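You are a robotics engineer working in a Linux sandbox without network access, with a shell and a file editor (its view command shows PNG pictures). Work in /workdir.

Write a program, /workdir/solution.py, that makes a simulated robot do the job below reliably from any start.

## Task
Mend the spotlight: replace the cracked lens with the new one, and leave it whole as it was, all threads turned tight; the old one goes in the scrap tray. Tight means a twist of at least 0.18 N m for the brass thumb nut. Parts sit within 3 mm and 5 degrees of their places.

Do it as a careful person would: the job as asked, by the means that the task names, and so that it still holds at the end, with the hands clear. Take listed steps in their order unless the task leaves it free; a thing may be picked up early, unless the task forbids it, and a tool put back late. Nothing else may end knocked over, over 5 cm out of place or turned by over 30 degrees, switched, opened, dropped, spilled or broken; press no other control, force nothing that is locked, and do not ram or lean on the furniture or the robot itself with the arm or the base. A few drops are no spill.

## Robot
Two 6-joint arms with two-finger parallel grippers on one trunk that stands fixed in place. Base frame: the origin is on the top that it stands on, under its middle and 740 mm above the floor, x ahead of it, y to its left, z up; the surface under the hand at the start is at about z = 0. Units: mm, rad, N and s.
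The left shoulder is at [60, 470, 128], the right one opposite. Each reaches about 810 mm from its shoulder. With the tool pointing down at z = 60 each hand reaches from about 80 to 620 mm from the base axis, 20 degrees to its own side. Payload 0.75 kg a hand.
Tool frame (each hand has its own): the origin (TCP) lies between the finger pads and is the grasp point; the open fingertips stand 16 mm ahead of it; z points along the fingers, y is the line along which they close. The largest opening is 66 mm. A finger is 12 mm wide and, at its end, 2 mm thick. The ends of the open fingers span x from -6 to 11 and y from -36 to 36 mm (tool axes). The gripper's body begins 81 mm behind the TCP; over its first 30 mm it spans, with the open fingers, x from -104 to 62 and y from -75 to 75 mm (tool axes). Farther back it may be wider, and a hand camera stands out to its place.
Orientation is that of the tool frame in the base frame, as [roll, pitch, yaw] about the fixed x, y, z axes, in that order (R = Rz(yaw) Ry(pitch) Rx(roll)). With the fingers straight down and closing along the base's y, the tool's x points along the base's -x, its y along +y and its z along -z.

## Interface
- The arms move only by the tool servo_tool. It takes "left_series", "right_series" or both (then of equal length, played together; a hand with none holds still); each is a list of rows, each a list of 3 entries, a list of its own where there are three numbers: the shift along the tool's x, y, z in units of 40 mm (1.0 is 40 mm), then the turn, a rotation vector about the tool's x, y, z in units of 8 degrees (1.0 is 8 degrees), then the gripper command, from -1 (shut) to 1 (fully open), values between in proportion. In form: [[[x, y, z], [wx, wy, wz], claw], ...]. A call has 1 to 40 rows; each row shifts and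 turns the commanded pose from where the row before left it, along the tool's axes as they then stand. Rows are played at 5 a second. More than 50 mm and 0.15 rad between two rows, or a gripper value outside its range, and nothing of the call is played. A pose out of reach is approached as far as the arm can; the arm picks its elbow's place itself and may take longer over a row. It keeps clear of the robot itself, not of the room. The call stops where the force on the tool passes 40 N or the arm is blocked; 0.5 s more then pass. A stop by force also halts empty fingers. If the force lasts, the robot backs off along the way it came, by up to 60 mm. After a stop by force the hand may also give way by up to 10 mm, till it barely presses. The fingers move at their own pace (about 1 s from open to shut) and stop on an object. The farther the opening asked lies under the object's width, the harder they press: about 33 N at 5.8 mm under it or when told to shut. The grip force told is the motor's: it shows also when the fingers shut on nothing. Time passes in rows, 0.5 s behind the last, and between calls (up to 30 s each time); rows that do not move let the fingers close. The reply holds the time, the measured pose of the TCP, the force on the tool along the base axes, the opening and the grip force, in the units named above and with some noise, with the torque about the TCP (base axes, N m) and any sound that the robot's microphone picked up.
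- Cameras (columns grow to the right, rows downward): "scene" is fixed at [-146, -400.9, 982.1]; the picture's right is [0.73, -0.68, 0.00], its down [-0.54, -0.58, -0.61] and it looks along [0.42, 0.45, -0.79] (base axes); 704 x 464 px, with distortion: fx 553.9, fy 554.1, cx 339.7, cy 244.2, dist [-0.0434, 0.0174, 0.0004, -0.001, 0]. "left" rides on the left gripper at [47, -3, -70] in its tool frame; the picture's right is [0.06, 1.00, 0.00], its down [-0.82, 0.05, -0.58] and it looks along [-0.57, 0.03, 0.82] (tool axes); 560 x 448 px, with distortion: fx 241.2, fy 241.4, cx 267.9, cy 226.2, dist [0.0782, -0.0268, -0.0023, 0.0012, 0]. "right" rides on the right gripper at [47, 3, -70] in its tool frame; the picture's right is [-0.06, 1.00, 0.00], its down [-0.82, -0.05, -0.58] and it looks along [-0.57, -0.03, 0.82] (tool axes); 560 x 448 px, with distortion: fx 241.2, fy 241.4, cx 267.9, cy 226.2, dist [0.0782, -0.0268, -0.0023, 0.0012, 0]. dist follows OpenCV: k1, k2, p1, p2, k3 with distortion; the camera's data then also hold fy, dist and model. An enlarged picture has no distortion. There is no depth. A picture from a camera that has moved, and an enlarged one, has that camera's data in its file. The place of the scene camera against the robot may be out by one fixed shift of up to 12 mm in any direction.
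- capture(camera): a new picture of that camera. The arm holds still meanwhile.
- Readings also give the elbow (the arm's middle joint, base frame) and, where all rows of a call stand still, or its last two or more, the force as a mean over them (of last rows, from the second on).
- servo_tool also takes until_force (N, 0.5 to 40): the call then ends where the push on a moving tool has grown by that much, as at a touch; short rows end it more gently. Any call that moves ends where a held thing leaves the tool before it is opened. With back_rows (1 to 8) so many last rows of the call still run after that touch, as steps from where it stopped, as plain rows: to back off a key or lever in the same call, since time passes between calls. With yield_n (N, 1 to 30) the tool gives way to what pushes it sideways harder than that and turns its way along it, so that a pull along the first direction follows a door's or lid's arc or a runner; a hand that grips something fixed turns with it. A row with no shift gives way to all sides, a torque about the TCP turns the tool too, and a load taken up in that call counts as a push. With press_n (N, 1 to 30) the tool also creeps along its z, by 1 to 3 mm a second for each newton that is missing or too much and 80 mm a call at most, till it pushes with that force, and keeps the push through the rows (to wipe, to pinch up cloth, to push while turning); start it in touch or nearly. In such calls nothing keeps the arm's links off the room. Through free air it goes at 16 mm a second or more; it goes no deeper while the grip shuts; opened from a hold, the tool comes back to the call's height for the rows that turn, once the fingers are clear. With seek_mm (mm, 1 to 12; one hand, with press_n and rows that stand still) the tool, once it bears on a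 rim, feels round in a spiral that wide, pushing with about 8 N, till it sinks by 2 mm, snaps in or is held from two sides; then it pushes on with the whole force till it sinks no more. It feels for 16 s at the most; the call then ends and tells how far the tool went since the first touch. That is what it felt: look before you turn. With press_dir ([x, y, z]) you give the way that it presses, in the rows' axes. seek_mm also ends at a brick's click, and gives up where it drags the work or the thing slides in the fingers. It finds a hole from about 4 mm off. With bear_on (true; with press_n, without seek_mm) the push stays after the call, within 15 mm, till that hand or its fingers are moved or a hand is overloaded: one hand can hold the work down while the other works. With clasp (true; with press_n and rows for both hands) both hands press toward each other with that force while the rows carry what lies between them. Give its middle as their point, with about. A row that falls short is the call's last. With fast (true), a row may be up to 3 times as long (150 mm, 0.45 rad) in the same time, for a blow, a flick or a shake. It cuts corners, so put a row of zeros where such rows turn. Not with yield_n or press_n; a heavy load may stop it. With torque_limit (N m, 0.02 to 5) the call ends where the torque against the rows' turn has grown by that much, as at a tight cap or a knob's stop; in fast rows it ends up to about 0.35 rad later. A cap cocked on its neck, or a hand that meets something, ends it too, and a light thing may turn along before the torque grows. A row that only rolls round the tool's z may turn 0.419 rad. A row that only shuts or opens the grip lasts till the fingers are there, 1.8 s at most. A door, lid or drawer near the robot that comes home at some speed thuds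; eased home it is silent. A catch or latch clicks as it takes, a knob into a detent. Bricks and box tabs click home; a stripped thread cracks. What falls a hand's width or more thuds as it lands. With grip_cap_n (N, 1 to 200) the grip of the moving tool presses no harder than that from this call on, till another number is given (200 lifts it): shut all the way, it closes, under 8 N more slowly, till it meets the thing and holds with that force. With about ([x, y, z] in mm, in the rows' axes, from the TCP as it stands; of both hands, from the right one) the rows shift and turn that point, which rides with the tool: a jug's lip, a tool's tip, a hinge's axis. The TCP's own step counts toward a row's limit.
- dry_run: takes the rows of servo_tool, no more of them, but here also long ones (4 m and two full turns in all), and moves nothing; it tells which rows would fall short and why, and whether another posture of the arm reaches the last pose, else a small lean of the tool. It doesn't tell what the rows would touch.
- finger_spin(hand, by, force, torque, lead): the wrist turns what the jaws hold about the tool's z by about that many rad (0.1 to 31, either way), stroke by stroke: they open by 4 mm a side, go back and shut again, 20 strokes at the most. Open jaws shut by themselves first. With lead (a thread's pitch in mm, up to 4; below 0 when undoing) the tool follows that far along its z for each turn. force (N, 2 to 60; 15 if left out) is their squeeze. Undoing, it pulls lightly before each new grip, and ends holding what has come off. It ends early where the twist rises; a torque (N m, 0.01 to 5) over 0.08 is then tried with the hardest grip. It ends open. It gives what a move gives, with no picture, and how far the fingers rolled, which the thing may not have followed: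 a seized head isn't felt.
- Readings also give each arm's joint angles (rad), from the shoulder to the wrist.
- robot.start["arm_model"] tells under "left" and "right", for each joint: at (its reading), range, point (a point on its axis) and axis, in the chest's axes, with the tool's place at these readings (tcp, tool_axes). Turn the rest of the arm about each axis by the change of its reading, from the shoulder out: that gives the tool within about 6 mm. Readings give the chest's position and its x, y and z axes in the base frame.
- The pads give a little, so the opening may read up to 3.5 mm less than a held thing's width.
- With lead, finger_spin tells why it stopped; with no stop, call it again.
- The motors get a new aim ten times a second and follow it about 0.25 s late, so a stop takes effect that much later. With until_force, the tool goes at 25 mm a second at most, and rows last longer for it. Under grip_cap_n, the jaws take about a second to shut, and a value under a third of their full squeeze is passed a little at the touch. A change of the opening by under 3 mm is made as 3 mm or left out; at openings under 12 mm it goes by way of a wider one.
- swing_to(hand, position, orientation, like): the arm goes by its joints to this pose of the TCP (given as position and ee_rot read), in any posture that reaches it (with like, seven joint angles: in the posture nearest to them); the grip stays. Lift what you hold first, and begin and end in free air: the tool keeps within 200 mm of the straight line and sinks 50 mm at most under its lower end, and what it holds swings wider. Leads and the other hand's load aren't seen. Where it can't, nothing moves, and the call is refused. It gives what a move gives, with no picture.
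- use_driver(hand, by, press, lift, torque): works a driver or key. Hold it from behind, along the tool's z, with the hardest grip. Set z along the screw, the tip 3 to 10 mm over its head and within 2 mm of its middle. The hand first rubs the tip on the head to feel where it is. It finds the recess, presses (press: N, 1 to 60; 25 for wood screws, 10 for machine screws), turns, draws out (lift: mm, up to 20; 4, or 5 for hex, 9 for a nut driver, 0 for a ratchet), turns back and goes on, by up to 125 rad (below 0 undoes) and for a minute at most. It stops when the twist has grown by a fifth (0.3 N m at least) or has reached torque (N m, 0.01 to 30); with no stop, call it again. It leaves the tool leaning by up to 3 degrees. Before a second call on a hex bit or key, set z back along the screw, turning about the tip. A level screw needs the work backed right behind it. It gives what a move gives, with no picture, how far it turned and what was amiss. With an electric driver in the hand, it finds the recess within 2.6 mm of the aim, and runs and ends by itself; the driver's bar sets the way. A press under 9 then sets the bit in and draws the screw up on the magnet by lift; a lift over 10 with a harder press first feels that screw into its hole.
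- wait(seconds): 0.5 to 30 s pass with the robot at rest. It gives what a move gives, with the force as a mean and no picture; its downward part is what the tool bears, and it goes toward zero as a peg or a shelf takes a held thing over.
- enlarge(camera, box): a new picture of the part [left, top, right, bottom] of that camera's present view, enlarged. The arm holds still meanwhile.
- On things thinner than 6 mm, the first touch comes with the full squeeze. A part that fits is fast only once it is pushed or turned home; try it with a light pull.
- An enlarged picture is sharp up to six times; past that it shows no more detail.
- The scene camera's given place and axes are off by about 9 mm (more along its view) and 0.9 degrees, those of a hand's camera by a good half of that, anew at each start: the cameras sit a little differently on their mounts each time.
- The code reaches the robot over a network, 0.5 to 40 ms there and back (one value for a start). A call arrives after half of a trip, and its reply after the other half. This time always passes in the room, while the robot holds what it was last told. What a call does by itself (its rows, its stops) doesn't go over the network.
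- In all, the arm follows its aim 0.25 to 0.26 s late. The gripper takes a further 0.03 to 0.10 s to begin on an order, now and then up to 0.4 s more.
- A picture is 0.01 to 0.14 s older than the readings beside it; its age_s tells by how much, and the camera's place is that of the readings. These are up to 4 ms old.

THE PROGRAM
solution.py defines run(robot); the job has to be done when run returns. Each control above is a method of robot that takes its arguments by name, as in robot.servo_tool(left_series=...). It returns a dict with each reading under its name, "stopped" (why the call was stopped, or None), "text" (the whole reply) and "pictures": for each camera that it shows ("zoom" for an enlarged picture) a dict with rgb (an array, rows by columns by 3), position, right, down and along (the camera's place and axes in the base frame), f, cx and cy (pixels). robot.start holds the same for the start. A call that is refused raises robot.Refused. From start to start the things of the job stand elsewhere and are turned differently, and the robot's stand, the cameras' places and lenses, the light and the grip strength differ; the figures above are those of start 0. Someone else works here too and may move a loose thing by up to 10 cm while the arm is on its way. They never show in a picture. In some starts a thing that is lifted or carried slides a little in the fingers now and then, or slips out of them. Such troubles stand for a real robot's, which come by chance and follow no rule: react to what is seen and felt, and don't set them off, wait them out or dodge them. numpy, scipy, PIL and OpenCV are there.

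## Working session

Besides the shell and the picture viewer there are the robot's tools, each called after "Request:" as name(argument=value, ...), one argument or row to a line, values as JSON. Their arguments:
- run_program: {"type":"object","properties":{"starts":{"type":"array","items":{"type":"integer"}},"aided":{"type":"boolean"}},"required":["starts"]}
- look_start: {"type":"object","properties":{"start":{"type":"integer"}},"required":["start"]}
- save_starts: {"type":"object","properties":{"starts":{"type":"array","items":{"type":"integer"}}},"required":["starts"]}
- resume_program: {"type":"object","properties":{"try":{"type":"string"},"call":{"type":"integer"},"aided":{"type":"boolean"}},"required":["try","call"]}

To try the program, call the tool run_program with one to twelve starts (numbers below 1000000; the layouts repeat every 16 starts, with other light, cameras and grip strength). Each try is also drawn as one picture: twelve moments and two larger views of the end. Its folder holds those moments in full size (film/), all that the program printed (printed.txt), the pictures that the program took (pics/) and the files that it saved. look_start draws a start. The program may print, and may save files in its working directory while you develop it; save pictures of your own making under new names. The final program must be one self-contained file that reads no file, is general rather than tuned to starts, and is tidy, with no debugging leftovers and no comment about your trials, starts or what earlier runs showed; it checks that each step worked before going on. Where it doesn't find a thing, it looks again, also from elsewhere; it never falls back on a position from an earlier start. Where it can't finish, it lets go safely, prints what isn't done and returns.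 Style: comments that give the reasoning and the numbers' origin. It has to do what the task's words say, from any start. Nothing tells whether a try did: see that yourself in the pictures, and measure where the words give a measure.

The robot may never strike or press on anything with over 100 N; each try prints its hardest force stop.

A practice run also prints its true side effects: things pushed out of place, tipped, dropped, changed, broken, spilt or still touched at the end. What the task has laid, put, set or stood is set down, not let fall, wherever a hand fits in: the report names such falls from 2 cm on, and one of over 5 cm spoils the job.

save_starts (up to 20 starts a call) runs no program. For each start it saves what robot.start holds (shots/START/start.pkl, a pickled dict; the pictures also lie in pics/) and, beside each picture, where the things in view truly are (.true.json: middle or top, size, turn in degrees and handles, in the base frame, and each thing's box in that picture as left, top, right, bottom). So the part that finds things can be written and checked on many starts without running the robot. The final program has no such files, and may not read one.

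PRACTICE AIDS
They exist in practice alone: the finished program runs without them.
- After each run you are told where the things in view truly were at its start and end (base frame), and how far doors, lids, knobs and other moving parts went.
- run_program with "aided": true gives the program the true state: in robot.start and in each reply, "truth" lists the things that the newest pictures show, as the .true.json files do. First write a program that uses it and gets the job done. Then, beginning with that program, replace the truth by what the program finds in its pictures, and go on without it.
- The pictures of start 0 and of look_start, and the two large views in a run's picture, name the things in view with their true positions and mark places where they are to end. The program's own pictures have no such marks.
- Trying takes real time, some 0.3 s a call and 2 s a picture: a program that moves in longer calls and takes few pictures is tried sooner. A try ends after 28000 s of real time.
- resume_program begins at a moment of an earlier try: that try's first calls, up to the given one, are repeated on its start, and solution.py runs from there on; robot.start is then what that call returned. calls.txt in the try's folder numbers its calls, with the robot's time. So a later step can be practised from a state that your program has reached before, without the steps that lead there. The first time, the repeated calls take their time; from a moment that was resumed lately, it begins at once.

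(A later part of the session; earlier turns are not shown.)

```bash
cd /workdir/dev; cat src/d_fit.py src/d_search.py src/e_arm.py
```

```text
# ---------------------------------------------------------------- fitting a pose to edges

def edge_directions(picture, edges):
    """Pixels of edge points and the unit direction of the edge there."""
    u = picture.project(edges[:, :3])
    t = picture.project(edges[:, :3] + .1 * edges[:, 3:]) - u
    return u, t / np.maximum(np.linalg.norm(t, axis=1, keepdims=True), 1e-9)


def nearest_edges(picture, u, t, reach):
    """Looks across each edge point for a step in colour: its offset (pixels), weight, normal."""
    normal = np.c_[-t[:, 1], t[:, 0]]
    steps = np.arange(-int(2.5 * reach + 2), int(2.5 * reach + 2) + .1, .5)
    across = (u[:, None] + steps[:, None] * normal[:, None]).astype(np.float32)
    colour = np.mean([cv2.remap(picture.smooth, across + (k * t[:, None]).astype(np.float32), None,
                                cv2.INTER_LINEAR, borderMode=cv2.BORDER_REPLICATE)
                      for k in range(-2, 3)], axis=0)      # along the edge, against the grain
    slope = np.linalg.norm(colour[:, 2:] - colour[:, :-2], axis=2)
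    a, b, c = slope[:, :-2], slope[:, 1:-1], slope[:, 2:]
    place = steps[2:-2] + .25 * (a - c) / np.minimum(a - 2 * b + c, -1e-6)
    # The parts are black, so a step counts by its size against the root of the brightness.
    strength = b * 5 / np.sqrt(colour[:, 2:-2].mean(2) + 4)
    strength = np.where((b > a) & (b >= c) & (strength > .8), np.minimum(strength, 8), 0)
    best = (strength * np.exp(-.5 * (np.clip(place, -99, 99) / reach) ** 2)).argmax(1)
    rows = np.arange(len(u))
    weight = np.minimum(strength[rows, best], 6) / 6
    return np.where(weight > 0, place[rows, best], 0), weight, normal


class Fit:
    """Outcome of fit_edges: the world motion found, how well the edges agree, how sure it is."""

    def __init__(self, motion, score=0., count=0, information=np.zeros((6, 6))):
        self.motion, self.score, self.count, self.information = motion, score, count, information
    def __repr__(self): return f'fit({self.score:.2f} n{self.count})'  #D


def fit_edges(picture, edges_at, pivot, sigma, reaches):
    """Moves a model till its edges lie on the picture's.

    edges_at(motion) gives the model's visible edges after a world motion. sigma (mm, rad) is how far
    it is likely to be off, about the pivot; reaches are the shrinking search widths in pixels.
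    """
    total, prior = np.zeros(6), np.diag(1 / np.asarray(sigma, float) ** 2)
    centre = shift(*pivot)
    motion = np.eye(4)
    for reach in reaches:
        edges = edges_at(motion)
        if len(edges) < 12:
            return Fit(motion)
        points = edges[:, :3]
        u, t = edge_directions(picture, edges)
        offset, weight, normal = nearest_edges(picture, u, t, reach)
        slide = np.stack([((picture.project(points + .01 * axis) - u) * normal).sum(1) * 100
                          for axis in np.eye(3)], 1)
        J = np.c_[slide, np.cross(points - pivot - total[:3], slide)]
        step = np.zeros(6)
        for _ in range(5):
            w = weight / (1 + ((offset - J @ step) / (.6 * reach)) ** 2) / max(1., reach) ** 2
            information = J.T @ (J * w[:, None])
            step = np.linalg.solve(information + prior, J.T @ (w * offset) - prior @ total)
        total = gap(centre, moved(moved(centre, total), step))
        motion = moved(centre, total) @ inv(centre)
    score = np.mean(weight * np.exp(-.5 * ((offset - J @ step) / .8) ** 2))
    return Fit(motion, score, len(edges), information)


def slide_search(picture, edges, span):
    """World motion (a turn about the camera) that best lays edges on the picture, within span px."""
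    root = np.sqrt(cv2.GaussianBlur(picture.smooth, (0, 0), 1.3) + 4) * 10
    gx, gy = cv2.Sobel(root, -1, 1, 0) / 8, cv2.Sobel(root, -1, 0, 1) / 8
    angles = np.arange(12) * np.pi / 12
    maps = np.array([np.minimum(np.linalg.norm(gx * np.cos(a) + gy * np.sin(a), axis=2), 5)
                     for a in angles]) * picture.free
    maps = np.pad(maps - maps.mean(0), ((0, 0), (span, span), (span, span)))
    u, t = edge_directions(picture, edges)
    bins = np.round(np.arctan2(t[:, 0], -t[:, 1]) / angles[1]).astype(int) % 12
    votes = sum(maps[k, y:y + 2 * span + 1, x:x + 2 * span + 1]
                for (x, y), k in zip(np.round(u).astype(int), bins))
    best = np.array(np.unravel_index(votes.argmax(), votes.shape))[::-1] - span
    a, b = picture.rays([u.mean(0), u.mean(0) + best])
    eye = shift(*picture.pose[:3, 3])
    return eye @ frame(rot(np.cross(a, b))) @ inv(eye)


WIDE, NARROW = (8, 6, 4, 3, 2, 1.5, 1.2, 1), (3, 2, 1.5, 1.2, 1)


def fit_things(picture, things, pivot, sigma, reaches=NARROW, others=(), span=0):
    """Fits things, a list of (solids, pose) that move as one; others only hide them."""
    first = np.eye(4)
    if span:
        edges = edges_in_view(picture, things, others)
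        if len(edges) < 12:
            return Fit(first)
        first = slide_search(picture, edges, span)

    def edges_at(motion):
        return edges_in_view(picture, [(s, motion @ first @ pose) for s, pose in things], others)

    fit = fit_edges(picture, edges_at, apply(first, pivot), sigma, reaches)
    fit.motion = fit.motion @ first
    return fit



# ---------------------------------------------------------------- finding things by colour and outline

def grid(xs, ys, z=0.):
    """Points [i, j] at xs[i], ys[j]."""
    return np.stack(np.broadcast_arrays(np.asarray(xs)[:, None], np.asarray(ys)[None], z), -1).astype(float)


def chroma(picture):
    """Log of red and of blue over green: shadows leave it alone and a colour cast only shifts it."""
    colour = np.log(cv2.GaussianBlur(picture.smooth, (0, 0), 1.) + 3)
    return colour[..., [0, 2]] - colour[..., [1]]


def table_chroma(picture):
    """The commonest colour among the greener part of the top in front of the robot."""
    points = grid(np.arange(40, 600, 12), np.arange(-560, 560, 12)).reshape(-1, 3)
    values = picture.sample(chroma(picture), points[picture.shows(points)])
    values = values[values.sum(1) <= np.percentile(values.sum(1), 60)]
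    near = np.linalg.norm(values[::5, None] - values, axis=2) < .06
    return values[near[near.sum(1).argmax()]].mean(0)


# Each of these marks the pixels of one kind. tint is the chroma less the table's: about (.3, .15) for
# what is grey, black or white, with much less blue for yellow and brown, and over 1 in red for the tray.

def is_table(picture):
    return np.linalg.norm(picture.tint, axis=2) < .14


def is_object(picture):
    return ~is_table(picture) & ~is_red(picture)


def is_red(picture):
    return picture.tint[..., 0] > .9


def is_bright(picture):
    red = picture.smooth[..., 0]
    return is_object(picture) & (red > 1.3 * np.percentile(red[is_table(picture)], 75))


def outline_search(picture, part, z, middle, reach):
    """Likely poses of a part that stands at height z, best first, as (score, pose).

    The picture is laid flat at the height of the part's face. A score of 1 means that the face has the
    part's colour all over, and a band round it nowhere.
    """
    cell = max(2., part.radius / 30)
    half = int((part.radius + 12) / cell) + 1
    span = np.arange(-int(reach / cell) - half, int(reach / cell) + half + 1) * cell
    points = grid(middle[0] + span, middle[1] + span, z + part.face_z)
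    evidence = np.where(picture.sample(part.colour(picture), points), 1, -1) * picture.shows(points)
    local = grid(*[np.arange(-half, half + 1) * cell] * 2)
    yaws = [0.] if part.round else np.arange(-90, 90, 5) * DEG
    scores = []
    for yaw in yaws:
        face = part.face(*np.moveaxis(apply(upright(0, 0, 0, -yaw), local)[..., :2], -1, 0))
        ring = ndimage.binary_dilation(face, iterations=round(10 / cell)) & ~ndimage.binary_dilation(face)
        scores.append(cv2.filter2D(evidence.astype(np.float32), -1, (face / face.sum() - ring / ring.sum()) / 2,
                                   borderType=cv2.BORDER_CONSTANT))
    best, turn = np.max(scores, 0), np.argmax(scores, 0)
    peaks = (best == ndimage.maximum_filter(best, 15)) & (best > .25)
    peaks &= np.hypot(span[:, None], span) <= reach
    found = [(best[i, j], upright(*points[i, j, :2], z, yaws[turn[i, j]])) for i, j in np.argwhere(peaks)]
    return sorted(found, key=lambda f: -f[0])[:12]


def disc(radius):
    return lambda x, y: np.hypot(x, y) < radius


def oblong(half_x, half_y, bore=-1.):
    return lambda x, y: (abs(x) < half_x) & (abs(y) < half_y) & (np.hypot(x, y) > bore)


class Part:
    """A thing of the job.

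    face(x, y) marks the level face, face_z above its underside, by which it is looked for.
    It is gripped where it is width wide, from an opening, with the TCP grip_z above its underside and
    turned by grip_yaw (None: any way). seat is its pose in the spotlight, and depth how far it sinks
    there from where it could first catch.
    """

    def __init__(self, name, solids, size, face, face_z, colour=is_object, width=0., opening=66., grip_z=0.,
                 grip_yaw=None, seat=None, depth=0.):
        self.name, self.solids, self.size = name, solids, np.array(size, float)
        self.face, self.face_z, self.colour = face, face_z, colour
        self.width, self.opening, self.grip_z, self.grip_yaw = width, opening, grip_z, grip_yaw
        self.seat, self.depth, self.seated = seat, depth, seat is not None
        self.round = size[0] == size[1]
        self.radius = size[0] / 2 if self.round else np.hypot(size[0], size[1]) / 2
        self.outline = np.vstack([np.zeros((0, 3))] + [apply(solid.pose, solid.edges(np.zeros(3))[:, :3])
                                                       for solid in solids])
        self.last = None        # where it went missing
        self.pose = self.held = None        # where it lies loose, or where it is in the tool frame

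    def corners(self, pose):
        return apply(pose, list(itertools.product(*[(-s / 2, s / 2) for s in self.size[:2]], (0, self.size[2]))))

    def middle(self, pose):
        return apply(pose, (0, 0, self.face_z))

# ---------------------------------------------------------------- an arm and its hand camera

JOINTS = [0, 1, 3, 4, 5, 6]     # of the seven readings, the third is no joint

# A finger's outline in the tool frame, y counted from half the opening.
TIP_NEAR, TIP_BACK, TIP_FAR = (8.2, 0., 17.1), (8., 1.5, 17.7), (-1.6, -.1, 17.)
ROOT_FAR, ROOT_BACK = (-15.4, 3.7, -20.), (13.6, 13.4, -10.)


def finger_points(points, width, side):
    return (np.array(points, float) + (0, width / 2, 0)) * (1, side, 1)


def finger_edges(width):
    lines = [(TIP_NEAR, TIP_FAR, .8), (TIP_FAR, ROOT_FAR, 1.3), (TIP_BACK, ROOT_BACK, 1.3)]
    return np.vstack([along(*finger_points([a, b], width, side), spacing)[1:-1]
                      for a, b, spacing in lines for side in SIDES])


def finger_mask(picture, width):
    """Marks what the fingers and their carriages cover of a hand camera's picture."""
    outline = [TIP_BACK, TIP_NEAR, TIP_FAR, ROOT_FAR, (-24, 5, -48), (-24, 5, -95), (-24, 70, -95), (17, 70, -26),
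               (16.5, 19.5, -24)]
    for side in SIDES:
        corners = finger_points(outline, width, side)
        rim = np.linspace(corners, np.roll(corners, -1, 0), 8, axis=1).reshape(-1, 3)
        pixels = np.round(np.clip(picture.project(apply(picture.tool, rim)), -9999, 9999)).astype(np.int32)
        cv2.fillPoly(picture.free, [pixels], 0)
        cv2.polylines(picture.free, [pixels], True, 0, 7)


class Chain:
    """Forward and inverse kinematics from robot.start['arm_model']."""

    def __init__(self, start, side):
        model = start['arm_model'][side]
        self.at, self.range, self.point, axis = (np.array(model[k], float)[JOINTS]
                                                 for k in ('at', 'range', 'point', 'axis'))
        self.axis = axis / np.linalg.norm(axis, axis=1, keepdims=True)
        self.chest = shift(*start['chest position'])
        u, _, v = np.linalg.svd(np.array(model['tool_axes']).T)
        self.tcp = frame(u @ v, model['tcp'])

    def forward(self, q):
        """The tool's pose, and each joint's axis and a point on it."""
        T, axes, points = self.chest, [], []
        for axis, point, angle in zip(self.axis, self.point, q - self.at):
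            axes.append(T[:3, :3] @ axis)
            points.append(apply(T, point))
            R = rot(axis * angle)
            T = T @ frame(R, point - R @ point)
        return T @ self.tcp, np.array(axes), np.array(points)

    def jacobian(self, q, point=None):
        T, axes, points = self.forward(q)
        return np.c_[np.cross(axes, (T[:3, 3] if point is None else point) - points), axes].T

    def inverse(self, T, q):
        """Joint angles near q that reach T, or None."""
        for _ in range(30):
            error = gap(self.forward(q)[0], T)
            if np.abs(error[:3]).max() < .01 and np.abs(error[3:]).max() < 1e-4:
                return q
            step = np.linalg.lstsq(self.jacobian(q), error, rcond=None)[0]
            q = q + step * min(1, .4 / np.abs(step).max())
        return None

    def weights(self, q):
        """Torque (N m) of the arm's weight at each joint, for links of about 0.8 kg each."""
        T, axes, points = self.forward(q)
        links = [(1, (points[1] + points[2]) / 2), (3, points[3]), (5, apply(T, (0, 0, -110)))]
        return np.array([sum(axes[j] @ np.cross(middle - points[j], -8e-3 * UP)
                             for last, middle in links if j <= last) for j in range(6)])
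```

```bash
cd /workdir/dev; cat src/f_control.py src/g_room.py
```

```text
class Mishap(Exception):
    """A step went wrong and may be tried again."""


class Trouble(Exception):
    """The job can't be finished."""


# The arm's lengths are those of robot.start['arm_model'].
UPPER_ARM, FOREARM, HAND = 306., 300., 200.
REACH = UPPER_ARM + FOREARM - 16    # shoulder to wrist, with some left for corrections
NEAREST = 170.                      # shoulder to wrist, seen from above
WOUND = 2.8                         # rad that the wrist is rolled either way; its stops are at 3.05
OPEN = 66.
SPOT_PIVOT, TIP_PIVOT = np.array([0., 0., 150.]), np.array([0., 0., 10.])


class Arm:
    """One arm. Its readings come from the motors and are off by some mm and degrees, so it learns
    its errors from pictures of the spotlight and of its own fingers. Poses called true include them."""

    # Likely size of the errors: joint zeros, sag (rad per N m), camera mount, spotlight's x, y and yaw.
    PRIOR = np.r_[np.array([.3, 1.5, 1.5, 2.5, 2.5, 2.5]) * DEG, [.004] * 4, six(4., .5), [30, 30, 10 * DEG]]

    def __init__(self, robot, side):
        self.robot, self.side = robot, side
        self.chain = Chain(robot.start, side)
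        self.shoulder = self.chain.forward(self.chain.at)[2][1]
        self.errors, self.spot_guess, self.sightings = np.zeros(19), np.eye(4), []
        self.origin = np.eye(4)
        self.claw, self.load = 1., None
        self.take(robot.start)
        self.aim = self.read.copy()     # the commanded pose, in the readings' terms
        self.home = self.tool
        self.view = Picture(robot.start['pictures'][side])
        self.told_mount = inv(self.read) @ self.view.pose
        self.table = table_chroma(self.view)
        self.prepare(self.place(self.view))

    # -- readings

    def take(self, reply):
        self.reply = reply
        self.read = self.origin @ frame(Rotation.from_euler('xyz', reply[self.side + '_ee_rot']).as_matrix(),
                                        reply[self.side + '_position'])
        # Joint angles and pose are both rounded; together they are finer than either.
        q = np.array(reply[self.side + '_joint angles'])[JOINTS]
        J = self.chain.jacobian(q)
        JW = J.T / six(.1, .04) ** 2
        self.q = q + np.linalg.solve(JW @ J + np.eye(6) / 6e-4 ** 2, JW @ gap(self.chain.forward(q)[0], self.read))
        self.width = reply[self.side + '_width']
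        self.force, self.moment = (np.array(reply[self.side + k]) for k in ('_wrist_force', '_moment'))

    def slack(self, weights):
        return self.errors[:6] + np.r_[0, self.errors[6:10], 0] * weights

    def tool_at(self, q):
        return self.chain.forward(q + self.slack(self.chain.weights(q)))[0]

    @property
    def tool(self):
        return self.tool_at(self.q)

    @property
    def height(self):
        return self.tool[2, 3]

    @property
    def mount(self):
        return moved(self.told_mount, self.errors[10:16])

    @property
    def spot(self):
        x, y, yaw = self.errors[16:]
        return moved(self.spot_guess, np.array([x, y, 0, 0, 0, yaw]))

    def bearing(self, point):
        """The yaw at which the wrist is unrolled over that point."""
        return np.arctan2(point[1] - self.shoulder[1], point[0] - self.shoulder[0])

    def roll_at(self, pose):
        """How far the wrist is rolled in a pose; it grows as the tool turns clockwise, seen from above."""
        level = rot(-lean_of(pose)) @ pose[:3, :3]
        return wrap(self.bearing(pose[:3, 3]) - np.arctan2(-level[0, 1], level[1, 1]))

    def rolled(self, point, roll):
        return hand_down(*point, self.bearing(point) - roll)

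    def reaches(self, pose):
        return (NEAREST < np.linalg.norm(pose[:2, 3] - self.shoulder[:2]) and abs(self.roll_at(pose)) < WOUND + .05
                and np.linalg.norm(apply(pose, (0, 0, -HAND)) - self.shoulder) < REACH)

    # -- calibration

    def learn(self, picture, seen, fit, on_arm):
        """Adds a sighting (the pose seen of the spotlight's or the fingers' pivot) and solves anew."""
        floor = six(.25, (.15, .25, .1)) if on_arm else six(.05, .1)     # what the models leave unexplained
        spread = np.linalg.inv(fit.information + np.diag(six(30., 20.) ** -2)) + np.diag(floor ** 2)
        self.sightings.append((picture.q if on_arm else None, self.chain.weights(picture.q),
                               inv(picture.pose) @ seen, np.linalg.inv(spread)))
        for _ in range(3):
            A = np.diag(self.PRIOR ** -2.)
            b = -A @ self.errors
            for sighting in self.sightings:
                miss, J = self.miss(*sighting[:3])
                weight = sighting[3] / max(1., np.sqrt(miss @ sighting[3] @ miss) / 4)     # outliers count less
                A += J.T @ weight @ J
                b -= J.T @ weight @ miss
            self.errors += np.linalg.solve(A, b)

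    def miss(self, q, weights, seen):
        """How far a sighting lies from where it should, and how that changes with the errors."""
        J = np.zeros((6, 19))
        if q is None:
            tool, expected = np.eye(4), shift(*TIP_PIVOT)
        else:
            q = q + self.slack(weights)
            tool, expected = self.chain.forward(q)[0], self.spot @ shift(*SPOT_PIVOT)
            J[:, :6] = self.chain.jacobian(q, expected[:3, 3])
            J[:, 6:10] = J[:, 1:5] * weights[1:5]
            J[(0, 1, 5), (16, 17, 18)] = -1
        camera, axes = tool @ self.mount, tool[:3, :3]
        J[:3, 10:13] = J[3:, 13:16] = axes
        J[:3, 13:16] = np.cross(axes.T, expected[:3, 3] - camera[:3, 3]).T
        return gap(expected, camera @ seen), J

    def adopt(self, spot):
        """Shifts this arm's world so that the spotlight stands where the other arm has it."""
        motion = spot @ inv(self.spot)
        self.origin, self.chain.chest, self.aim = (motion @ T for T in (self.origin, self.chain.chest, self.aim))
        self.shoulder, self.spot_guess, self.errors[16:] = apply(motion, self.shoulder), spot, 0
        self.take(self.reply)

    def learn_fingers(self):
        """The fingers' edges tie the camera to the tool."""
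        edges = finger_edges(self.width)
        picture = self.look(apply(self.tool, edges[:, :3]), 25)
        picture.pose, picture.free[:] = self.mount, 1

        def edges_at(motion):
            shown = carried(motion, edges)
            return shown[picture.shows(shown[:, :3])]

        first = slide_search(picture, edges_at(np.eye(4)), 45)
        fit = fit_edges(picture, lambda motion: edges_at(motion @ first), apply(first, TIP_PIVOT), six(4., 2.), WIDE)
        log('fingers', self.side, fit, gap(shift(*TIP_PIVOT), fit.motion @ first @ shift(*TIP_PIVOT)) * KK)  #D
        keep('fingers', picture, S=fit.motion @ first, width=self.width)  #D
        if fit.score > .7:
            self.learn(picture, fit.motion @ first @ shift(*TIP_PIVOT), fit, False)
        return fit.score > .7

    # -- pictures

    def look(self, points=None, margin=10):
        """A picture of the hand camera, enlarged round the world points if there are any."""
        self.take(self.robot.wait(seconds=.5))      # the picture is older than the readings
        if points is not None:
            box = self.view.box(apply(self.view.pose @ inv(self.tool @ self.mount), points), margin)
            return self.prepare(self.place(Picture(self.robot.enlarge(camera=self.side, box=box)['pictures']['zoom'])))
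        picture = self.prepare(self.place(Picture(self.robot.capture(camera=self.side)['pictures'][self.side])))
        if self.load:
            outline = picture.project(apply(self.tool @ self.load.held, self.load.outline))
            cv2.fillConvexPoly(picture.free, cv2.convexHull(np.clip(outline, -9999, 9999).astype(np.int32)), 0)
        return picture

    def place(self, picture):
        picture.q = self.q if picture.q is None else picture.q
        picture.tool = self.tool_at(picture.q)
        picture.pose = picture.tool @ self.mount
        return picture

    def prepare(self, picture):
        finger_mask(picture, self.width)
        picture.tint = chroma(picture) - self.table
        return picture

    # -- motion

    def play(self, aims, step=25., turn=.12, **options):
        """Sends the command straight through the aims, step mm or turn rad a row at most.
        False if one of the options ended the call."""
        rows = []
        for aim in aims:
            way = gap(self.aim, aim)
            count = int(np.ceil(max(1, np.linalg.norm(way[:3]) / step, np.linalg.norm(way[3:]) / turn)))
            for _ in range(count):
                ahead = moved(self.aim, way / count)
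                local = inv(self.aim) @ ahead
                rows.append([(local[:3, 3] / 40).tolist(), (rotvec(local[:3, :3]) / (8 * DEG)).tolist(), self.claw])
                self.aim = ahead
        for first in range(0, len(rows), 40):
            self.take(self.robot.servo_tool(**{self.side + '_series': rows[first:first + 40]}, **options))
            if self.reply['stopped']:
                self.aim = self.read.copy()
            if self.load and self.width < self.load.width - 8:
                part, self.load = self.load, None
                part.last = self.tool[:2, 3]
                raise Mishap(f'the {part.name} has left the fingers')
            if self.reply['stopped']:
                if not options:
                    raise Mishap('a move was stopped: ' + str(self.reply['stopped']))
                return False
        return True

    def go(self, poses, step=25.):
        """Moves through true poses; friction leaves it a few mm off the last."""
        aims, q = [], self.q
        for pose in poses:
            q = self.chain.inverse(pose, q)
            if q is None:
                raise Mishap('a pose is out of reach')
            aims.append(self.chain.forward(q - self.slack(self.chain.weights(q)))[0])
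        self.play(aims, step)
        # The command itself is never told. Friction pulls now this way, now that, so on average the
        # arm comes to rest on it.
        self.aim = moved(self.aim, .2 * gap(self.aim, self.read))

    def nudge(self, way, step=4., **options):
        """Shifts the command by a world shift, and a turn if there is one."""
        return self.play([moved(self.aim, np.r_[way, np.zeros(6 - len(way))])], step, **options)

    def glide(self, pose, stages=(.5, .65, 1.)):
        """Comes down on a true pose in stages, each making up for most of what it is off to the side.
        Joints that stick follow small corrections only while they are on the move anyway."""
        for share in stages:
            self.nudge(gap(self.tool, pose) * (.8, .8, share, .7, .7, .7), 5.)
        return gap(self.tool, pose)

    def sink(self, floor, step=2.5):
        """Goes on down till the tool bears on something; False if it gets to floor without that."""
        stalled = 0.
        while self.height > floor:
            before = self.height
            self.nudge(-step * UP)
            stalled = max(0., stalled + step - 1.5 * (before - self.height))
            log('      sink', self.tool[:3, 3], round(stalled, 1), self.force)  #D
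            # Friction alone reads up to about 5 N; each mm of stall presses with some 3 N.
            if stalled > (1.5 if self.force[2] > 9 else 4 if self.force[2] > 5 else 8):
                return True
        return False

    def rise(self, height, step=8.):
        self.nudge(max(0., height - self.height) * UP, step)

    def roll(self, angle, way=(0, 0, 0), turn=.4, **options):
        """Rolls about the tool's z, clockwise from above if positive, while shifting by way."""
        return self.play([shift(*np.multiply(way, k / 2)) @ self.aim @ upright(0, 0, 0, angle * k / 2)
                          for k in (1, 2)], 25., turn, **options)

    def grip(self, width, **options):
        self.claw = float(np.clip(2 * width / OPEN - 1, -1, 1))
        self.play([self.aim], **options)


# ---------------------------------------------------------------- free space

MARGIN = 25.        # mm kept from things where there is room: a moving arm is up to 15 mm off its way


def hand_spheres(width):
    """Spheres (x, y, z, r in the tool frame) that make up a hand with that opening."""
    fingers = [(x, side * (width / 2 + y), z, r) for side in SIDES for x, y, z, r in
               ((3, 2, 12, 5), (1, 5, -4, 9), (-1, 10, -25, 14), (-3, 14, -50, 19), (-3, 18, -70, 20))]
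    rail = [(x, y, -98, 17) for x in (-18, 5, 28) for y in (-58, -29, 0, 29, 58)]
    cameras = [(-50, 0, -106, 25), (-80, 0, -106, 25), (-80, 0, -135, 25), (46, 0, -75, 17), (46, 0, -97, 17)]
    return np.array(fingers + rail + cameras + [(0, 0, z, 38) for z in (-135, -170, -HAND)], float)


def load_spheres(part, held):
    """Points on the outline of a held part, as spheres of no size."""
    return np.pad(apply(held, part.outline[::4]), ((0, 0), (0, 1)))


class Room:
    """How high things stand on the top. A line of sight that ends on the bare table is free all
    the way; what no picture has shown to be free counts as taken."""

    CELL, FAR = 5., 70.
    TALL = 290.     # nothing on the top is higher than the leaflet's stand

    def __init__(self):
        self.cells = grid(np.arange(-100, 760, self.CELL), np.arange(-680, 620, self.CELL))
        self.forget()

    def forget(self):
        self.heights = np.full(self.cells.shape[:2], self.TALL)

    def carve(self, picture, doubt=1):
        """doubt: the pixels by which the camera's pose may be off."""
        table = ndimage.binary_closing(is_table(picture), iterations=2)       # specks and scratches
        table = ndimage.binary_erosion(table & (picture.free > 0), iterations=doubt + 1)
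        for z in (0, 10, 20, 32, 46, 62, 80, 100, 120, 140, 165, 190, 215, 240, 265):
            open_to = self.heights > z
            points = self.cells[open_to] + z * UP
            free = picture.shows(points) & picture.sample(table, points)
            self.heights[open_to] = np.where(free, z, self.heights[open_to])

    def covered(self, pose, half_x, half_y):
        x, y, _ = np.moveaxis(apply(inv(pose), self.cells + pose[2, 3] * UP), -1, 0)
        return (abs(x) < half_x) & (abs(y) < half_y)

    def lift_out(self, part):
        """Takes a loose part, with the low shadow that it leaves in the pictures, out of the map."""
        near = self.covered(part.pose, *(part.size[:2] / 2 + 20))
        self.heights[near & (self.heights < part.size[2] + 30)] = 0

    def index(self, points):
        cells = np.round((points - self.cells[0, 0]) / self.CELL).astype(int)
        return tuple(np.moveaxis(np.clip(cells, 0, np.array(self.cells.shape[:2] + (79,)) - 1), -1, 0))

    def furnish(self, things):
        """Works out each point's distance to the map and to things, a list of (part, pose)."""
        heights = self.heights.copy()
        for part, pose in things:
            heights[self.covered(pose, *(part.size[:2] / 2 + 8))] = 0     # its model is better than the map
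        for part, pose in things:
            x, y, _ = np.moveaxis(apply(inv(pose), self.cells + pose[2, 3] * UP), -1, 0)
            heights = np.maximum(heights, part.face(x, y) * (pose[2, 3] + part.face_z))
            points = apply(pose, part.outline)
            np.maximum.at(heights, self.index(points)[:2], points[:, 2])
        self.level = heights
        flat = np.stack([cv2.distanceTransform((heights <= max(z - self.CELL / 2, 0)).astype(np.uint8), cv2.DIST_L2, 5)
                         for z in np.arange(79) * self.CELL], -1)
        flat = (np.minimum(flat, self.FAR / self.CELL) * self.CELL) ** 2
        squares = flat.copy()
        for k in range(1, int(self.FAR / self.CELL)):
            np.minimum(squares[..., k:], flat[..., :-k] + (k * self.CELL) ** 2, out=squares[..., k:])
        self.distance = np.sqrt(squares) - np.maximum(0, heights[..., None] - np.arange(79) * self.CELL)

    def clearance(self, arm, poses, spheres):
        """For each tool pose, the least distance of the hand and the forearm to anything. It falls
        below zero inside things, and also where the pose gets out of reach."""
        poses = np.asarray(poses)
        points = poses[:, None, :3, 3] + spheres[:, :3] @ poses[:, :3, :3].transpose(0, 2, 1)
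        hand = (self.distance[self.index(points)] - spheres[:, 3]).min(1)
        wrist = poses[:, :3, 3] - HAND * poses[:, :3, 2]
        length = np.linalg.norm(wrist - arm.shoulder, axis=1, keepdims=True)
        out = (wrist - arm.shoulder) / length
        up = UP - out * out[:, 2:]
        run = (length ** 2 + UPPER_ARM ** 2 - FOREARM ** 2) / (2 * length)
        elbow = arm.shoulder + run * out + (np.sqrt(np.maximum(UPPER_ARM ** 2 - run ** 2, 0))
                                            * up / np.linalg.norm(up, axis=1, keepdims=True))
        forearm = self.distance[self.index(np.linspace(wrist, elbow, 10, axis=1)[:, 1:7])].min(1) - 35
        near = np.linalg.norm(wrist[:, :2] - arm.shoulder[:2], axis=1)
        return np.min([hand, forearm, MARGIN + 2.5 * (REACH - length[:, 0]), MARGIN + near - NEAREST], axis=0)

    def route(self, arm, goal, spheres):
        """Tool poses to the goal, and the clearance of each, the present pose first.

        A way runs through three corners (x, y, z, roll, lean). Its cost is its length, each mm counting
        more the farther it comes within the margin of anything. The plain ways, straight or up, across
        and down, are tried first; if the best is tight, the best few are varied at random, ever less.
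        """
        a, b = (np.r_[pose[:3, 3], arm.roll_at(pose), lean_of(pose)[:2]] for pose in (arm.tool, goal))
        sweep = np.array([1, 1, 1, 100, 300, 300])      # mm that the hand's corners go for a unit of each
        low = np.r_[-np.inf, -np.inf, min(a[2], b[2]), -WOUND, -.25, -.25]
        high = np.r_[np.inf, np.inf, 370, WOUND, .25, .25]

        def spread(corners, count):
            """Poses at equal steps along each way, and the ways' lengths."""
            ways = np.array([[a, *way, b] for way in corners])
            runs = np.cumsum(np.linalg.norm(np.diff(ways, axis=1, prepend=ways[:, :1]) * sweep, axis=2) + 1e-6, axis=1)
            states = np.vstack([np.array([np.interp(np.linspace(0, run[-1], count), run, c) for c in way.T]).T
                                for way, run in zip(ways, runs)])
            bearing = np.arctan2(states[:, 1] - arm.shoulder[1], states[:, 0] - arm.shoulder[0])
            turn = (Rotation.from_rotvec(np.pad(states[:, 4:], ((0, 0), (0, 1))))
                    * Rotation.from_rotvec((bearing - states[:, 3])[:, None] * UP))
            poses = np.tile(np.eye(4), (len(states), 1, 1))
            poses[:, :3, :3], poses[:, :3, 3] = turn.as_matrix() @ hand_down(0, 0, 0)[:3, :3], states[:, :3]
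            return poses, runs[:, -1]

        def cost(corners):
            poses, lengths = spread(corners, 36)
            tight = np.maximum(0, MARGIN - self.clearance(arm, poses, spheres)).reshape(-1, 36)
            return lengths * (1 + .1 * (tight ** 2).mean(1)), tight.max(1)

        corners = np.array([np.linspace(a, b, 5)[1:4]] * 25)
        corners[1:, 0], corners[1:, 2] = a, b
        corners[1:, :, 2] = np.maximum(corners[1:, :, 2], np.linspace(low[2], high[2], 24)[:, None])
        costs, tight = cost(corners)
        ends = max(0, MARGIN - self.clearance(arm, [arm.tool, goal], spheres).min())
        chance = np.random.default_rng(0)
        for width in np.geomspace(90, 8, 16) if tight[costs.argmin()] > ends + 4 else ():
            best = np.argsort(costs)[:10]
            changes = (chance.normal(size=(80, 3, 6)) * (chance.random((80, 3, 1)) < .5)
                       + chance.normal(size=(80, 1, 6)) * (chance.random((80, 1, 1)) < .4))
            varied = np.clip(np.repeat(corners[best], 8, 0) + changes * width * (1, 1, .7, .01, 1e-3, 1e-3), low, high)
            corners, costs, tight = (np.concatenate([old[best], new])
                                     for old, new in zip((corners, costs, tight), (varied, *cost(varied))))
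        best = corners[[costs.argmin()]]
        poses = spread(best, int(spread(best, 2)[1][0] / 11.5) + 2)[0]
        return poses, self.clearance(arm, poses, spheres)
```

```bash
cd /workdir/dev; cat src/h_job.py; cat devtools.py
```

```text
# ---------------------------------------------------------------- looking round

def raised(pose, height):
    return shift(z=height) @ pose


def corners_of(half_x, half_y):
    return np.array(list(itertools.product((-half_x, half_x), (-half_y, half_y), (0,))))


class Bench:
    """What is where, and how the hands get there."""

    def __init__(self, robot):
        self.robot, self.room = robot, Room()
        self.right, self.left = Arm(robot, 'right'), Arm(robot, 'left')
        self.body = Part('spotlight', BODY, (85, 169, 200), oblong(42.5, 75), DECK_Z)
        self.tray = Part('scrap tray', [], (120, 150, 30), oblong(60, 75), 30, is_red)
        # The fingertips are 17.5 mm ahead of the TCP. They end 5 mm above a nut's foot, 4 mm above the
        # lens's seat, 5 mm below the retainer's plate and half way down the shade's short flaps.
        self.old_lens, self.new_lens = (
            Part(name, LENS, (52, 52, 18), disc(26), 18, width=52, grip_z=27.5, seat=shift(z=DECK_Z),
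                 depth=SEAT_TOP - DECK_Z) for name in ('cracked lens', 'new lens'))
        self.new_lens.seated = False
        self.retainer = Part('retainer', RETAINER, (56, 146, 23), oblong(27.75, 73.1, 21), 23, width=55.5,
                             grip_z=30.5, grip_yaw=np.pi / 2, seat=shift(z=DECK_Z), depth=STUD_TOP - DECK_Z)
        self.shade = Part('shade', SHADE, (76, 146, 53), oblong(27.9, 73.1, 22), 4, width=56, grip_z=31,
                          grip_yaw=0., seat=shift(z=SHADE_Z), depth=STUD_TOP - SHADE_Z)
        # Opened wider than 34 mm, the fingers would meet the shade's flaps as they go round a nut.
        self.nuts = [Part(name, NUT, (26, 26, 17), disc(13), 17, width=26, opening=34, grip_z=22.5,
                          seat=shift(0, side * STUD_Y, NUT_Z), depth=STUD_TOP - THREAD_TOP)
                     for name, side in (('right nut', -1), ('left nut', 1))]
        self.parts = [self.old_lens, self.new_lens, self.retainer, self.shade, *self.nuts]
        self.found = False

    @property
    def spot(self):
        return self.right.spot

    def stack(self, spot):
        """The spotlight as it is put together just now."""
        return [(BODY, spot)] + [(part.solids, spot @ part.seat) for part in self.parts if part.seated]

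    def furnish(self, without=None):
        things = [(part, part.pose) for part in self.parts + [self.tray] if part.pose is not None]
        if self.found:
            things += [(self.body, self.spot)] + [(part, self.spot @ part.seat) for part in self.parts if part.seated]
        self.room.furnish([thing for thing in things if thing[0] is not without])

    def spheres(self, arm):
        hand = hand_spheres(arm.width)
        return np.vstack([hand, load_spheres(arm.load, arm.load.held)]) if arm.load else hand

    def travel(self, arm, goal):
        self.furnish()
        poses, clear = self.room.route(arm, goal, self.spheres(arm))
        log('  travel', arm.side, arm.tool[:3, 3], '->', goal[:3, 3], 'roll', round(arm.roll_at(goal), 2), 'n', len(poses), 'top', round(max(p[2, 3] for p in poses)), 'min', round(clear.min()), np.round(clear[::2]).astype(int).tolist())  #D
        if clear[-1] < 0 or clear.min() < min(5, clear[0] - 3, clear[-1] - 3):
            raise Mishap(f'the {arm.side} hand has no free way')
        # Where it is tight the arm goes slowly, so as not to cut corners.
        arm.go([pose for i, pose in enumerate(poses[1:], 1)
                if clear[max(0, i - 2):i + 3].min() < 16 or (len(poses) - i) % 2])

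    def view_from(self, arm, place, z, turn=0.):
        """Takes the camera to height z, as nearly over a place as reach and obstacles allow."""
        self.furnish()
        bearing, far = arm.bearing(place), np.linalg.norm(place[:2] - arm.shoulder[:2])
        out = np.array([np.cos(bearing), np.sin(bearing)])
        # Kept short of the place, the camera has to face it more squarely.
        choices = [(back + up, arm.rolled((*(arm.shoulder[:2] + (max(far, 200) - back) * out), z + up),
                                          turn * np.interp(back, (40, 120), (1, .35))))
                   for back in range(0, 400, 20) for up in (0, 30, 60, 90)]
        choices = [choice for choice in choices if arm.reaches(choice[1])]
        if choices:
            clear = self.room.clearance(arm, [pose for _, pose in choices], self.spheres(arm))
            self.travel(arm, choices[np.argmin([cost for cost, _ in choices] + 30 * np.maximum(0, 25 - clear))][1])

    def scene(self):
        picture = Picture(self.robot.capture(camera='scene')['pictures']['scene'])
        picture.tint = chroma(picture) - table_chroma(picture)
        return self.align(picture) if self.found else picture

    def align(self, picture):
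        """Sets the fixed camera's pose right by the spotlight."""
        pivot = apply(self.spot, SPOT_PIVOT)
        fit = fit_things(picture, self.stack(self.spot), pivot, six(3., .3), span=30)
        log('scene', fit, apply(fit.motion, pivot) - pivot)  #D
        keep('scene', picture, things=self.stack(fit.motion @ self.spot))  #D
        if fit.score > .35:
            picture.pose = inv(fit.motion) @ picture.pose
        return picture

    def hunt(self, arm, hints, z, recognise):
        """Looks over each hinted place, then all over the top, till recognise(picture) gives something."""
        tour = [np.array(place) for place in ((250, -300), (450, -400), (450, -150), (330, 80), (160, 0), (160, -200))]
        views = [(hint, turn) for hint in hints for turn in (0., 1.5)] + [(place, 0.) for place in tour]
        for place, turn in views:
            self.view_from(arm, place, z, turn)
            found = recognise(arm.look())
            if found is not None:
                return found
        return None

    # -- the spotlight

    def nut_pairs(self, picture):
        """Poses of the spotlight that two bright nut heads, the studs' distance apart, speak for."""
        head = Part('nut', NUT, (26, 26, 17), disc(13), 17, is_bright)
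        heads = [found for found in outline_search(picture, head, NUT_Z, (300, -50), 400) if found[0] > .5]
        pairs = []
        for (first, a), (second, b) in itertools.combinations(heads, 2):
            way = b[:2, 3] - a[:2, 3]
            if abs(np.linalg.norm(way) - 2 * STUD_Y) < 18:
                pairs.append((min(first, second),
                              upright(*(a[:2, 3] + way / 2), 0, wrap(np.arctan2(-way[0], way[1]), np.pi))))
        return [pose for _, pose in sorted(pairs, key=lambda pair: -pair[0])], [pose for _, pose in heads]

    def recognise_spotlight(self, picture):
        # The leaflet shows nuts too; only the real thing has all its edges in the right places.
        for pose in self.nut_pairs(picture)[0][:4]:
            fit = fit_things(picture, self.stack(pose), apply(pose, SPOT_PIVOT), six(10., 5.), WIDE[1:])
            log('candidate', pose[:2, 3], fit)  #D
            if fit.score > .45:
                return picture, fit.motion @ pose, fit
        return None

    def sight(self, arm, rough=False):
        """Measures the spotlight from where the hand is, and learns the arm's errors from that."""
        seen = arm.spot
        if rough:       # an arm that doesn't know its errors yet may have it 10 degrees (45 px) off
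            seen = fit_things(arm.look(), self.stack(seen), apply(seen, SPOT_PIVOT), six(15., 5.), WIDE[1:],
                              span=45).motion @ seen
        picture = arm.look(apply(seen, corners_of(42, 78) + [[DECK_Z * UP], [200 * UP]]).reshape(-1, 3), 12)
        fit = fit_things(picture, self.stack(seen), apply(seen, SPOT_PIVOT), six(5., 3.) if rough else six(3., 1.5),
                         WIDE[2:] if rough else NARROW, span=15)
        seen = fit.motion @ seen
        log('sight', arm.side, fit, gap(arm.spot @ shift(*SPOT_PIVOT), seen @ shift(*SPOT_PIVOT)) * KK)  #D
        keep('sight', picture, things=self.stack(seen))  #D
        if fit.score > .45:
            arm.learn(picture, seen @ shift(*SPOT_PIVOT), fit, True)
        return fit.score > .45

    def calibrate(self, arm):
        """Sightings with the wrist rolled far apart tell the joints' errors from the camera's.
        Gives the pictures that it took on the way."""
        own_side = np.sign(arm.shoulder[1])
        for x, y in ((-90, 200), (-160, 90), (60, 250), (-100, 380)):       # the fingers show best over bare table
            self.view_from(arm, apply(self.spot, (x, y * own_side, 0)), 270)
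            if arm.learn_fingers():
                break
        else:
            raise Trouble(f"the {arm.side} hand's camera doesn't show the fingers")
        pictures, good = [arm.view, arm.look()], 0
        for y, z, turn in ((0, 270, 0.), (-30, 260, 1.), (20, 250, -1.2), (-55, 240, -2.6), (45, 235, 2.2), (0, 290, -.4)):
            self.view_from(arm, apply(arm.spot, (0, y, 0)), z, turn)
            good += self.sight(arm, rough=good < 3)
            pictures.append(arm.look())
        log('errors', arm.errors[:6] / DEG, arm.errors[6:10] * 1e3, arm.errors[10:16] * KK, arm.spot[:2, 3], yaw_of(arm.spot) / DEG)  #D
        if good < 3:
            raise Trouble(f"the {arm.side} hand's camera doesn't get a clear view of the spotlight")
        arm.adopt(self.spot)
        return [arm.place(picture) for picture in pictures]

    def survey(self):
        """Finds the spotlight, the tray and the new lens, and maps what else stands about."""
        arm, scene = self.right, self.scene()
        self.room.carve(scene, doubt=8)
        self.room.carve(arm.view, doubt=12)
        found = self.recognise_spotlight(arm.view)
        if found is None:
            hints = self.nut_pairs(scene)[0][:1] + self.nut_pairs(arm.view)[1][:2]
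            found = self.hunt(arm, [pose[:2, 3] for pose in hints], 290, self.recognise_spotlight)
        if found is None:
            raise Trouble('the spotlight is nowhere to be seen')
        picture, seen, fit = found
        arm.spot_guess = upright(*apply(seen, SPOT_PIVOT)[:2], 0, yaw_of(seen))
        arm.learn(picture, seen @ shift(*SPOT_PIVOT), fit, True)
        self.found = True
        pictures = self.calibrate(arm)
        pictures += [self.align(scene), self.scene()]
        self.room.forget()
        for picture in pictures:
            self.room.carve(picture)
        for part in (self.tray, self.new_lens):
            finds = [found for picture in pictures for found in outline_search(picture, part, 0, (300, -50), 450)[:1]]
            score, part.pose = max(finds, key=lambda found: found[0], default=(0, None))
            log('survey', part.name, round(score, 2), None if part.pose is None else part.pose[:2, 3])  #D
            if score < .8:
                self.search(arm, part)
            self.room.lift_out(part)

    # -- loose things

    def in_tray(self, pose):
        return self.tray.pose is not None and self.tray.face(*apply(inv(self.tray.pose), pose[:3, 3])[:2])

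    def recognise(self, picture, part, middle, reach):
        """The pose of a part that stands on the table or in the tray, within reach of a place, or None."""
        for score, pose in outline_search(picture, part, 0, middle, reach)[:4]:
            in_view = picture.shows(apply(pose, grid(*np.linspace(-part.size[:2], part.size[:2], 9).T / 2, part.face_z)))
            if score < .58 * max(in_view.mean(), .5) or any(other is not part and other.pose is not None and other.solids is part.solids
                                  and np.linalg.norm(other.pose[:2, 3] - pose[:2, 3]) < other.radius
                                  for other in self.parts):
                continue
            if part.pose is not None and not part.round:        # the same end forward as before
                pose = pose @ upright(0, 0, 0, np.pi * np.round(wrap(yaw_of(part.pose) - yaw_of(pose)) / np.pi))
            if not part.solids:
                log('  recognise', part.name, round(score, 2), pose[:2, 3])  #D
                return pose
            floor = TRAY_FLOOR * self.in_tray(pose)
            pose = raised(pose, floor)
            fit = fit_things(picture, [(part.solids, pose)], part.middle(pose), six(4., (1., 1., 4.)), WIDE[2:])
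            log('  recognise', part.name, round(score, 2), fit, (fit.motion @ pose)[:3, 3])  #D
            keep('rec ' + part.name, picture, things=[(part.solids, fit.motion @ pose)])  #D
            if fit.score > .4:
                return upright(*part.middle(fit.motion @ pose)[:2], floor, yaw_of(fit.motion @ pose))
        return None

    def search(self, arm, part):
        """Finds a part that isn't where it was."""
        last = part.last if part.pose is None else part.pose[:2, 3]
        hints = [] if last is None else [last]
        hints += [pose[:2, 3] for score, pose in outline_search(self.scene(), part, 0, (300, -50), 450)[:2] if score > .6]
        pose = self.hunt(arm, hints, 230, lambda picture: self.recognise(picture, part, arm.tool[:2, 3], 330))
        if pose is None:
            raise Trouble(f'the {part.name} is nowhere to be seen')
        part.pose = pose


import pickle, os, time, copy
np.set_printoptions(precision=2,suppress=True,linewidth=250)
LOGF=None;PICS=[];NOW=[0,0.]
KK=np.array([1,1,1,57.3,57.3,57.3])
def log(*a):
    global LOGF
    if LOGF is None: LOGF=open('log.txt','w')
    print(f'[{NOW[0]:4d} {NOW[1]:6.1f}]',*a,file=LOGF,flush=True)
def names(things):
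    N={id(globals()[n]):n for n in('BODY','LENS','RETAINER','SHADE','NUT')}
    return [(N[id(s)],p) for s,p in things]
def keep(tag,p,**k):
    for n in('things','others'):
        if n in k:k[n]=names(k[n])
    d=dict(tag=tag,rgb=cv2.imencode('.png',p.rgb)[1],f=p.f,centre=p.centre,dist=p.dist,pose=p.pose,tool=p.tool,q=p.q,free=np.packbits(p.free),call=NOW[0],**k)
    pickle.dump(d,open(f'k{len(PICS):03d}.pkl','wb'));log('      pic',len(PICS),tag);PICS.append(tag)
def state(a,tag=''):
    r=a.reply;s=a.side;log(tag,'tool',a.tool[:3,3],'lean',lean_of(a.tool)[:2]/DEG,'aim-read',gap(a.read,a.aim)[[0,1,2,5]]*KK[[0,1,2,5]],'F',a.force,'M',a.moment,'w',a.width,r[s+'_grip_force'],r['stopped'] or '')
def brief(r):
    return ' | '.join(l for l in r['text'].split('\n') if not l.startswith(('left_','chest','right_','right joints')))
class Rec:
    """Counts calls, so that a try can be resumed from a checkpoint."""
    def __init__(s,robot,base=None):
        s.robot=robot;s.n=0;s.start=robot.start;s.Refused=robot.Refused;s.now=robot.start
        if base: s.start=pickle.load(open(base+'/start.pkl','rb'))
        pickle.dump(dict(s.start),open('start.pkl','wb'))
    def __getattr__(s,name):
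        def f(**k):
            r=getattr(s.robot,name)(**k);s.n+=1;NOW[:]=s.n,r.get('time',NOW[1])
            if r.get('stopped') or 'sound' in r['text'] or 'heard' in r['text']: log('  #',name,{a:b for a,b in k.items() if 'series' not in a},brief(r))
            return r
        return f
SKIP=('outline','robot','reply','chain','view','load','face','colour','solids','room','right','left','body','tray','old_lens','new_lens','retainer','shade','nuts','parts','cells','distance','level')
def plain(o): return {k:v for k,v in o.__dict__.items() if k not in SKIP}
def checkpoint(j,name):
    log('CHECKPOINT',name,'call',j.robot.n)
    P=j.parts+[j.tray]
    pickle.dump(dict(n=j.robot.n,job=plain(j),room=plain(j.room),parts=[plain(p) for p in P],arms=[(plain(a),P.index(a.load) if a.load else None,a.reply) for a in(j.right,j.left)]),open(name+'.ck','wb'))
def restore(robot,base,name):
    base='/workdir/runs/'+base;R=Rec(robot,base);j=Job(R);d=pickle.load(open(f'{base}/{name}.ck','rb'));P=j.parts+[j.tray]
    j.__dict__.update(d['job']);j.room.__dict__.update(d['room'])
    for p,v in zip(P,d['parts']):p.__dict__.update({k:v[k] for k in v if k in('pose','held','seated','last') or k not in p.__dict__})
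    for a,(v,l,r) in zip((j.right,j.left),d['arms']):a.__dict__.update(v);a.chain.chest=a.origin@a.chain.chest;a.load=None if l is None else P[l];a.take(R.now if a.side+'_position' in R.now else r)
    R.n=d['n'];return j
def where(j,w):
    r=j.robot.capture(camera='scene');log('TRUTH',[(t['name'],t['centre'],t['yaw'],t['tilt']) for t in r.get('truth',[]) if w in t['name'] and 'centre' in t])
def savemap(j,name):
    j.furnish();cv2.imwrite(name+'.png',cv2.resize(cv2.applyColorMap(np.clip(j.room.level[::-1,::-1]*.85,0,255).astype(np.uint8),cv2.COLORMAP_JET),None,fx=3,fy=3,interpolation=cv2.INTER_NEAREST))
```

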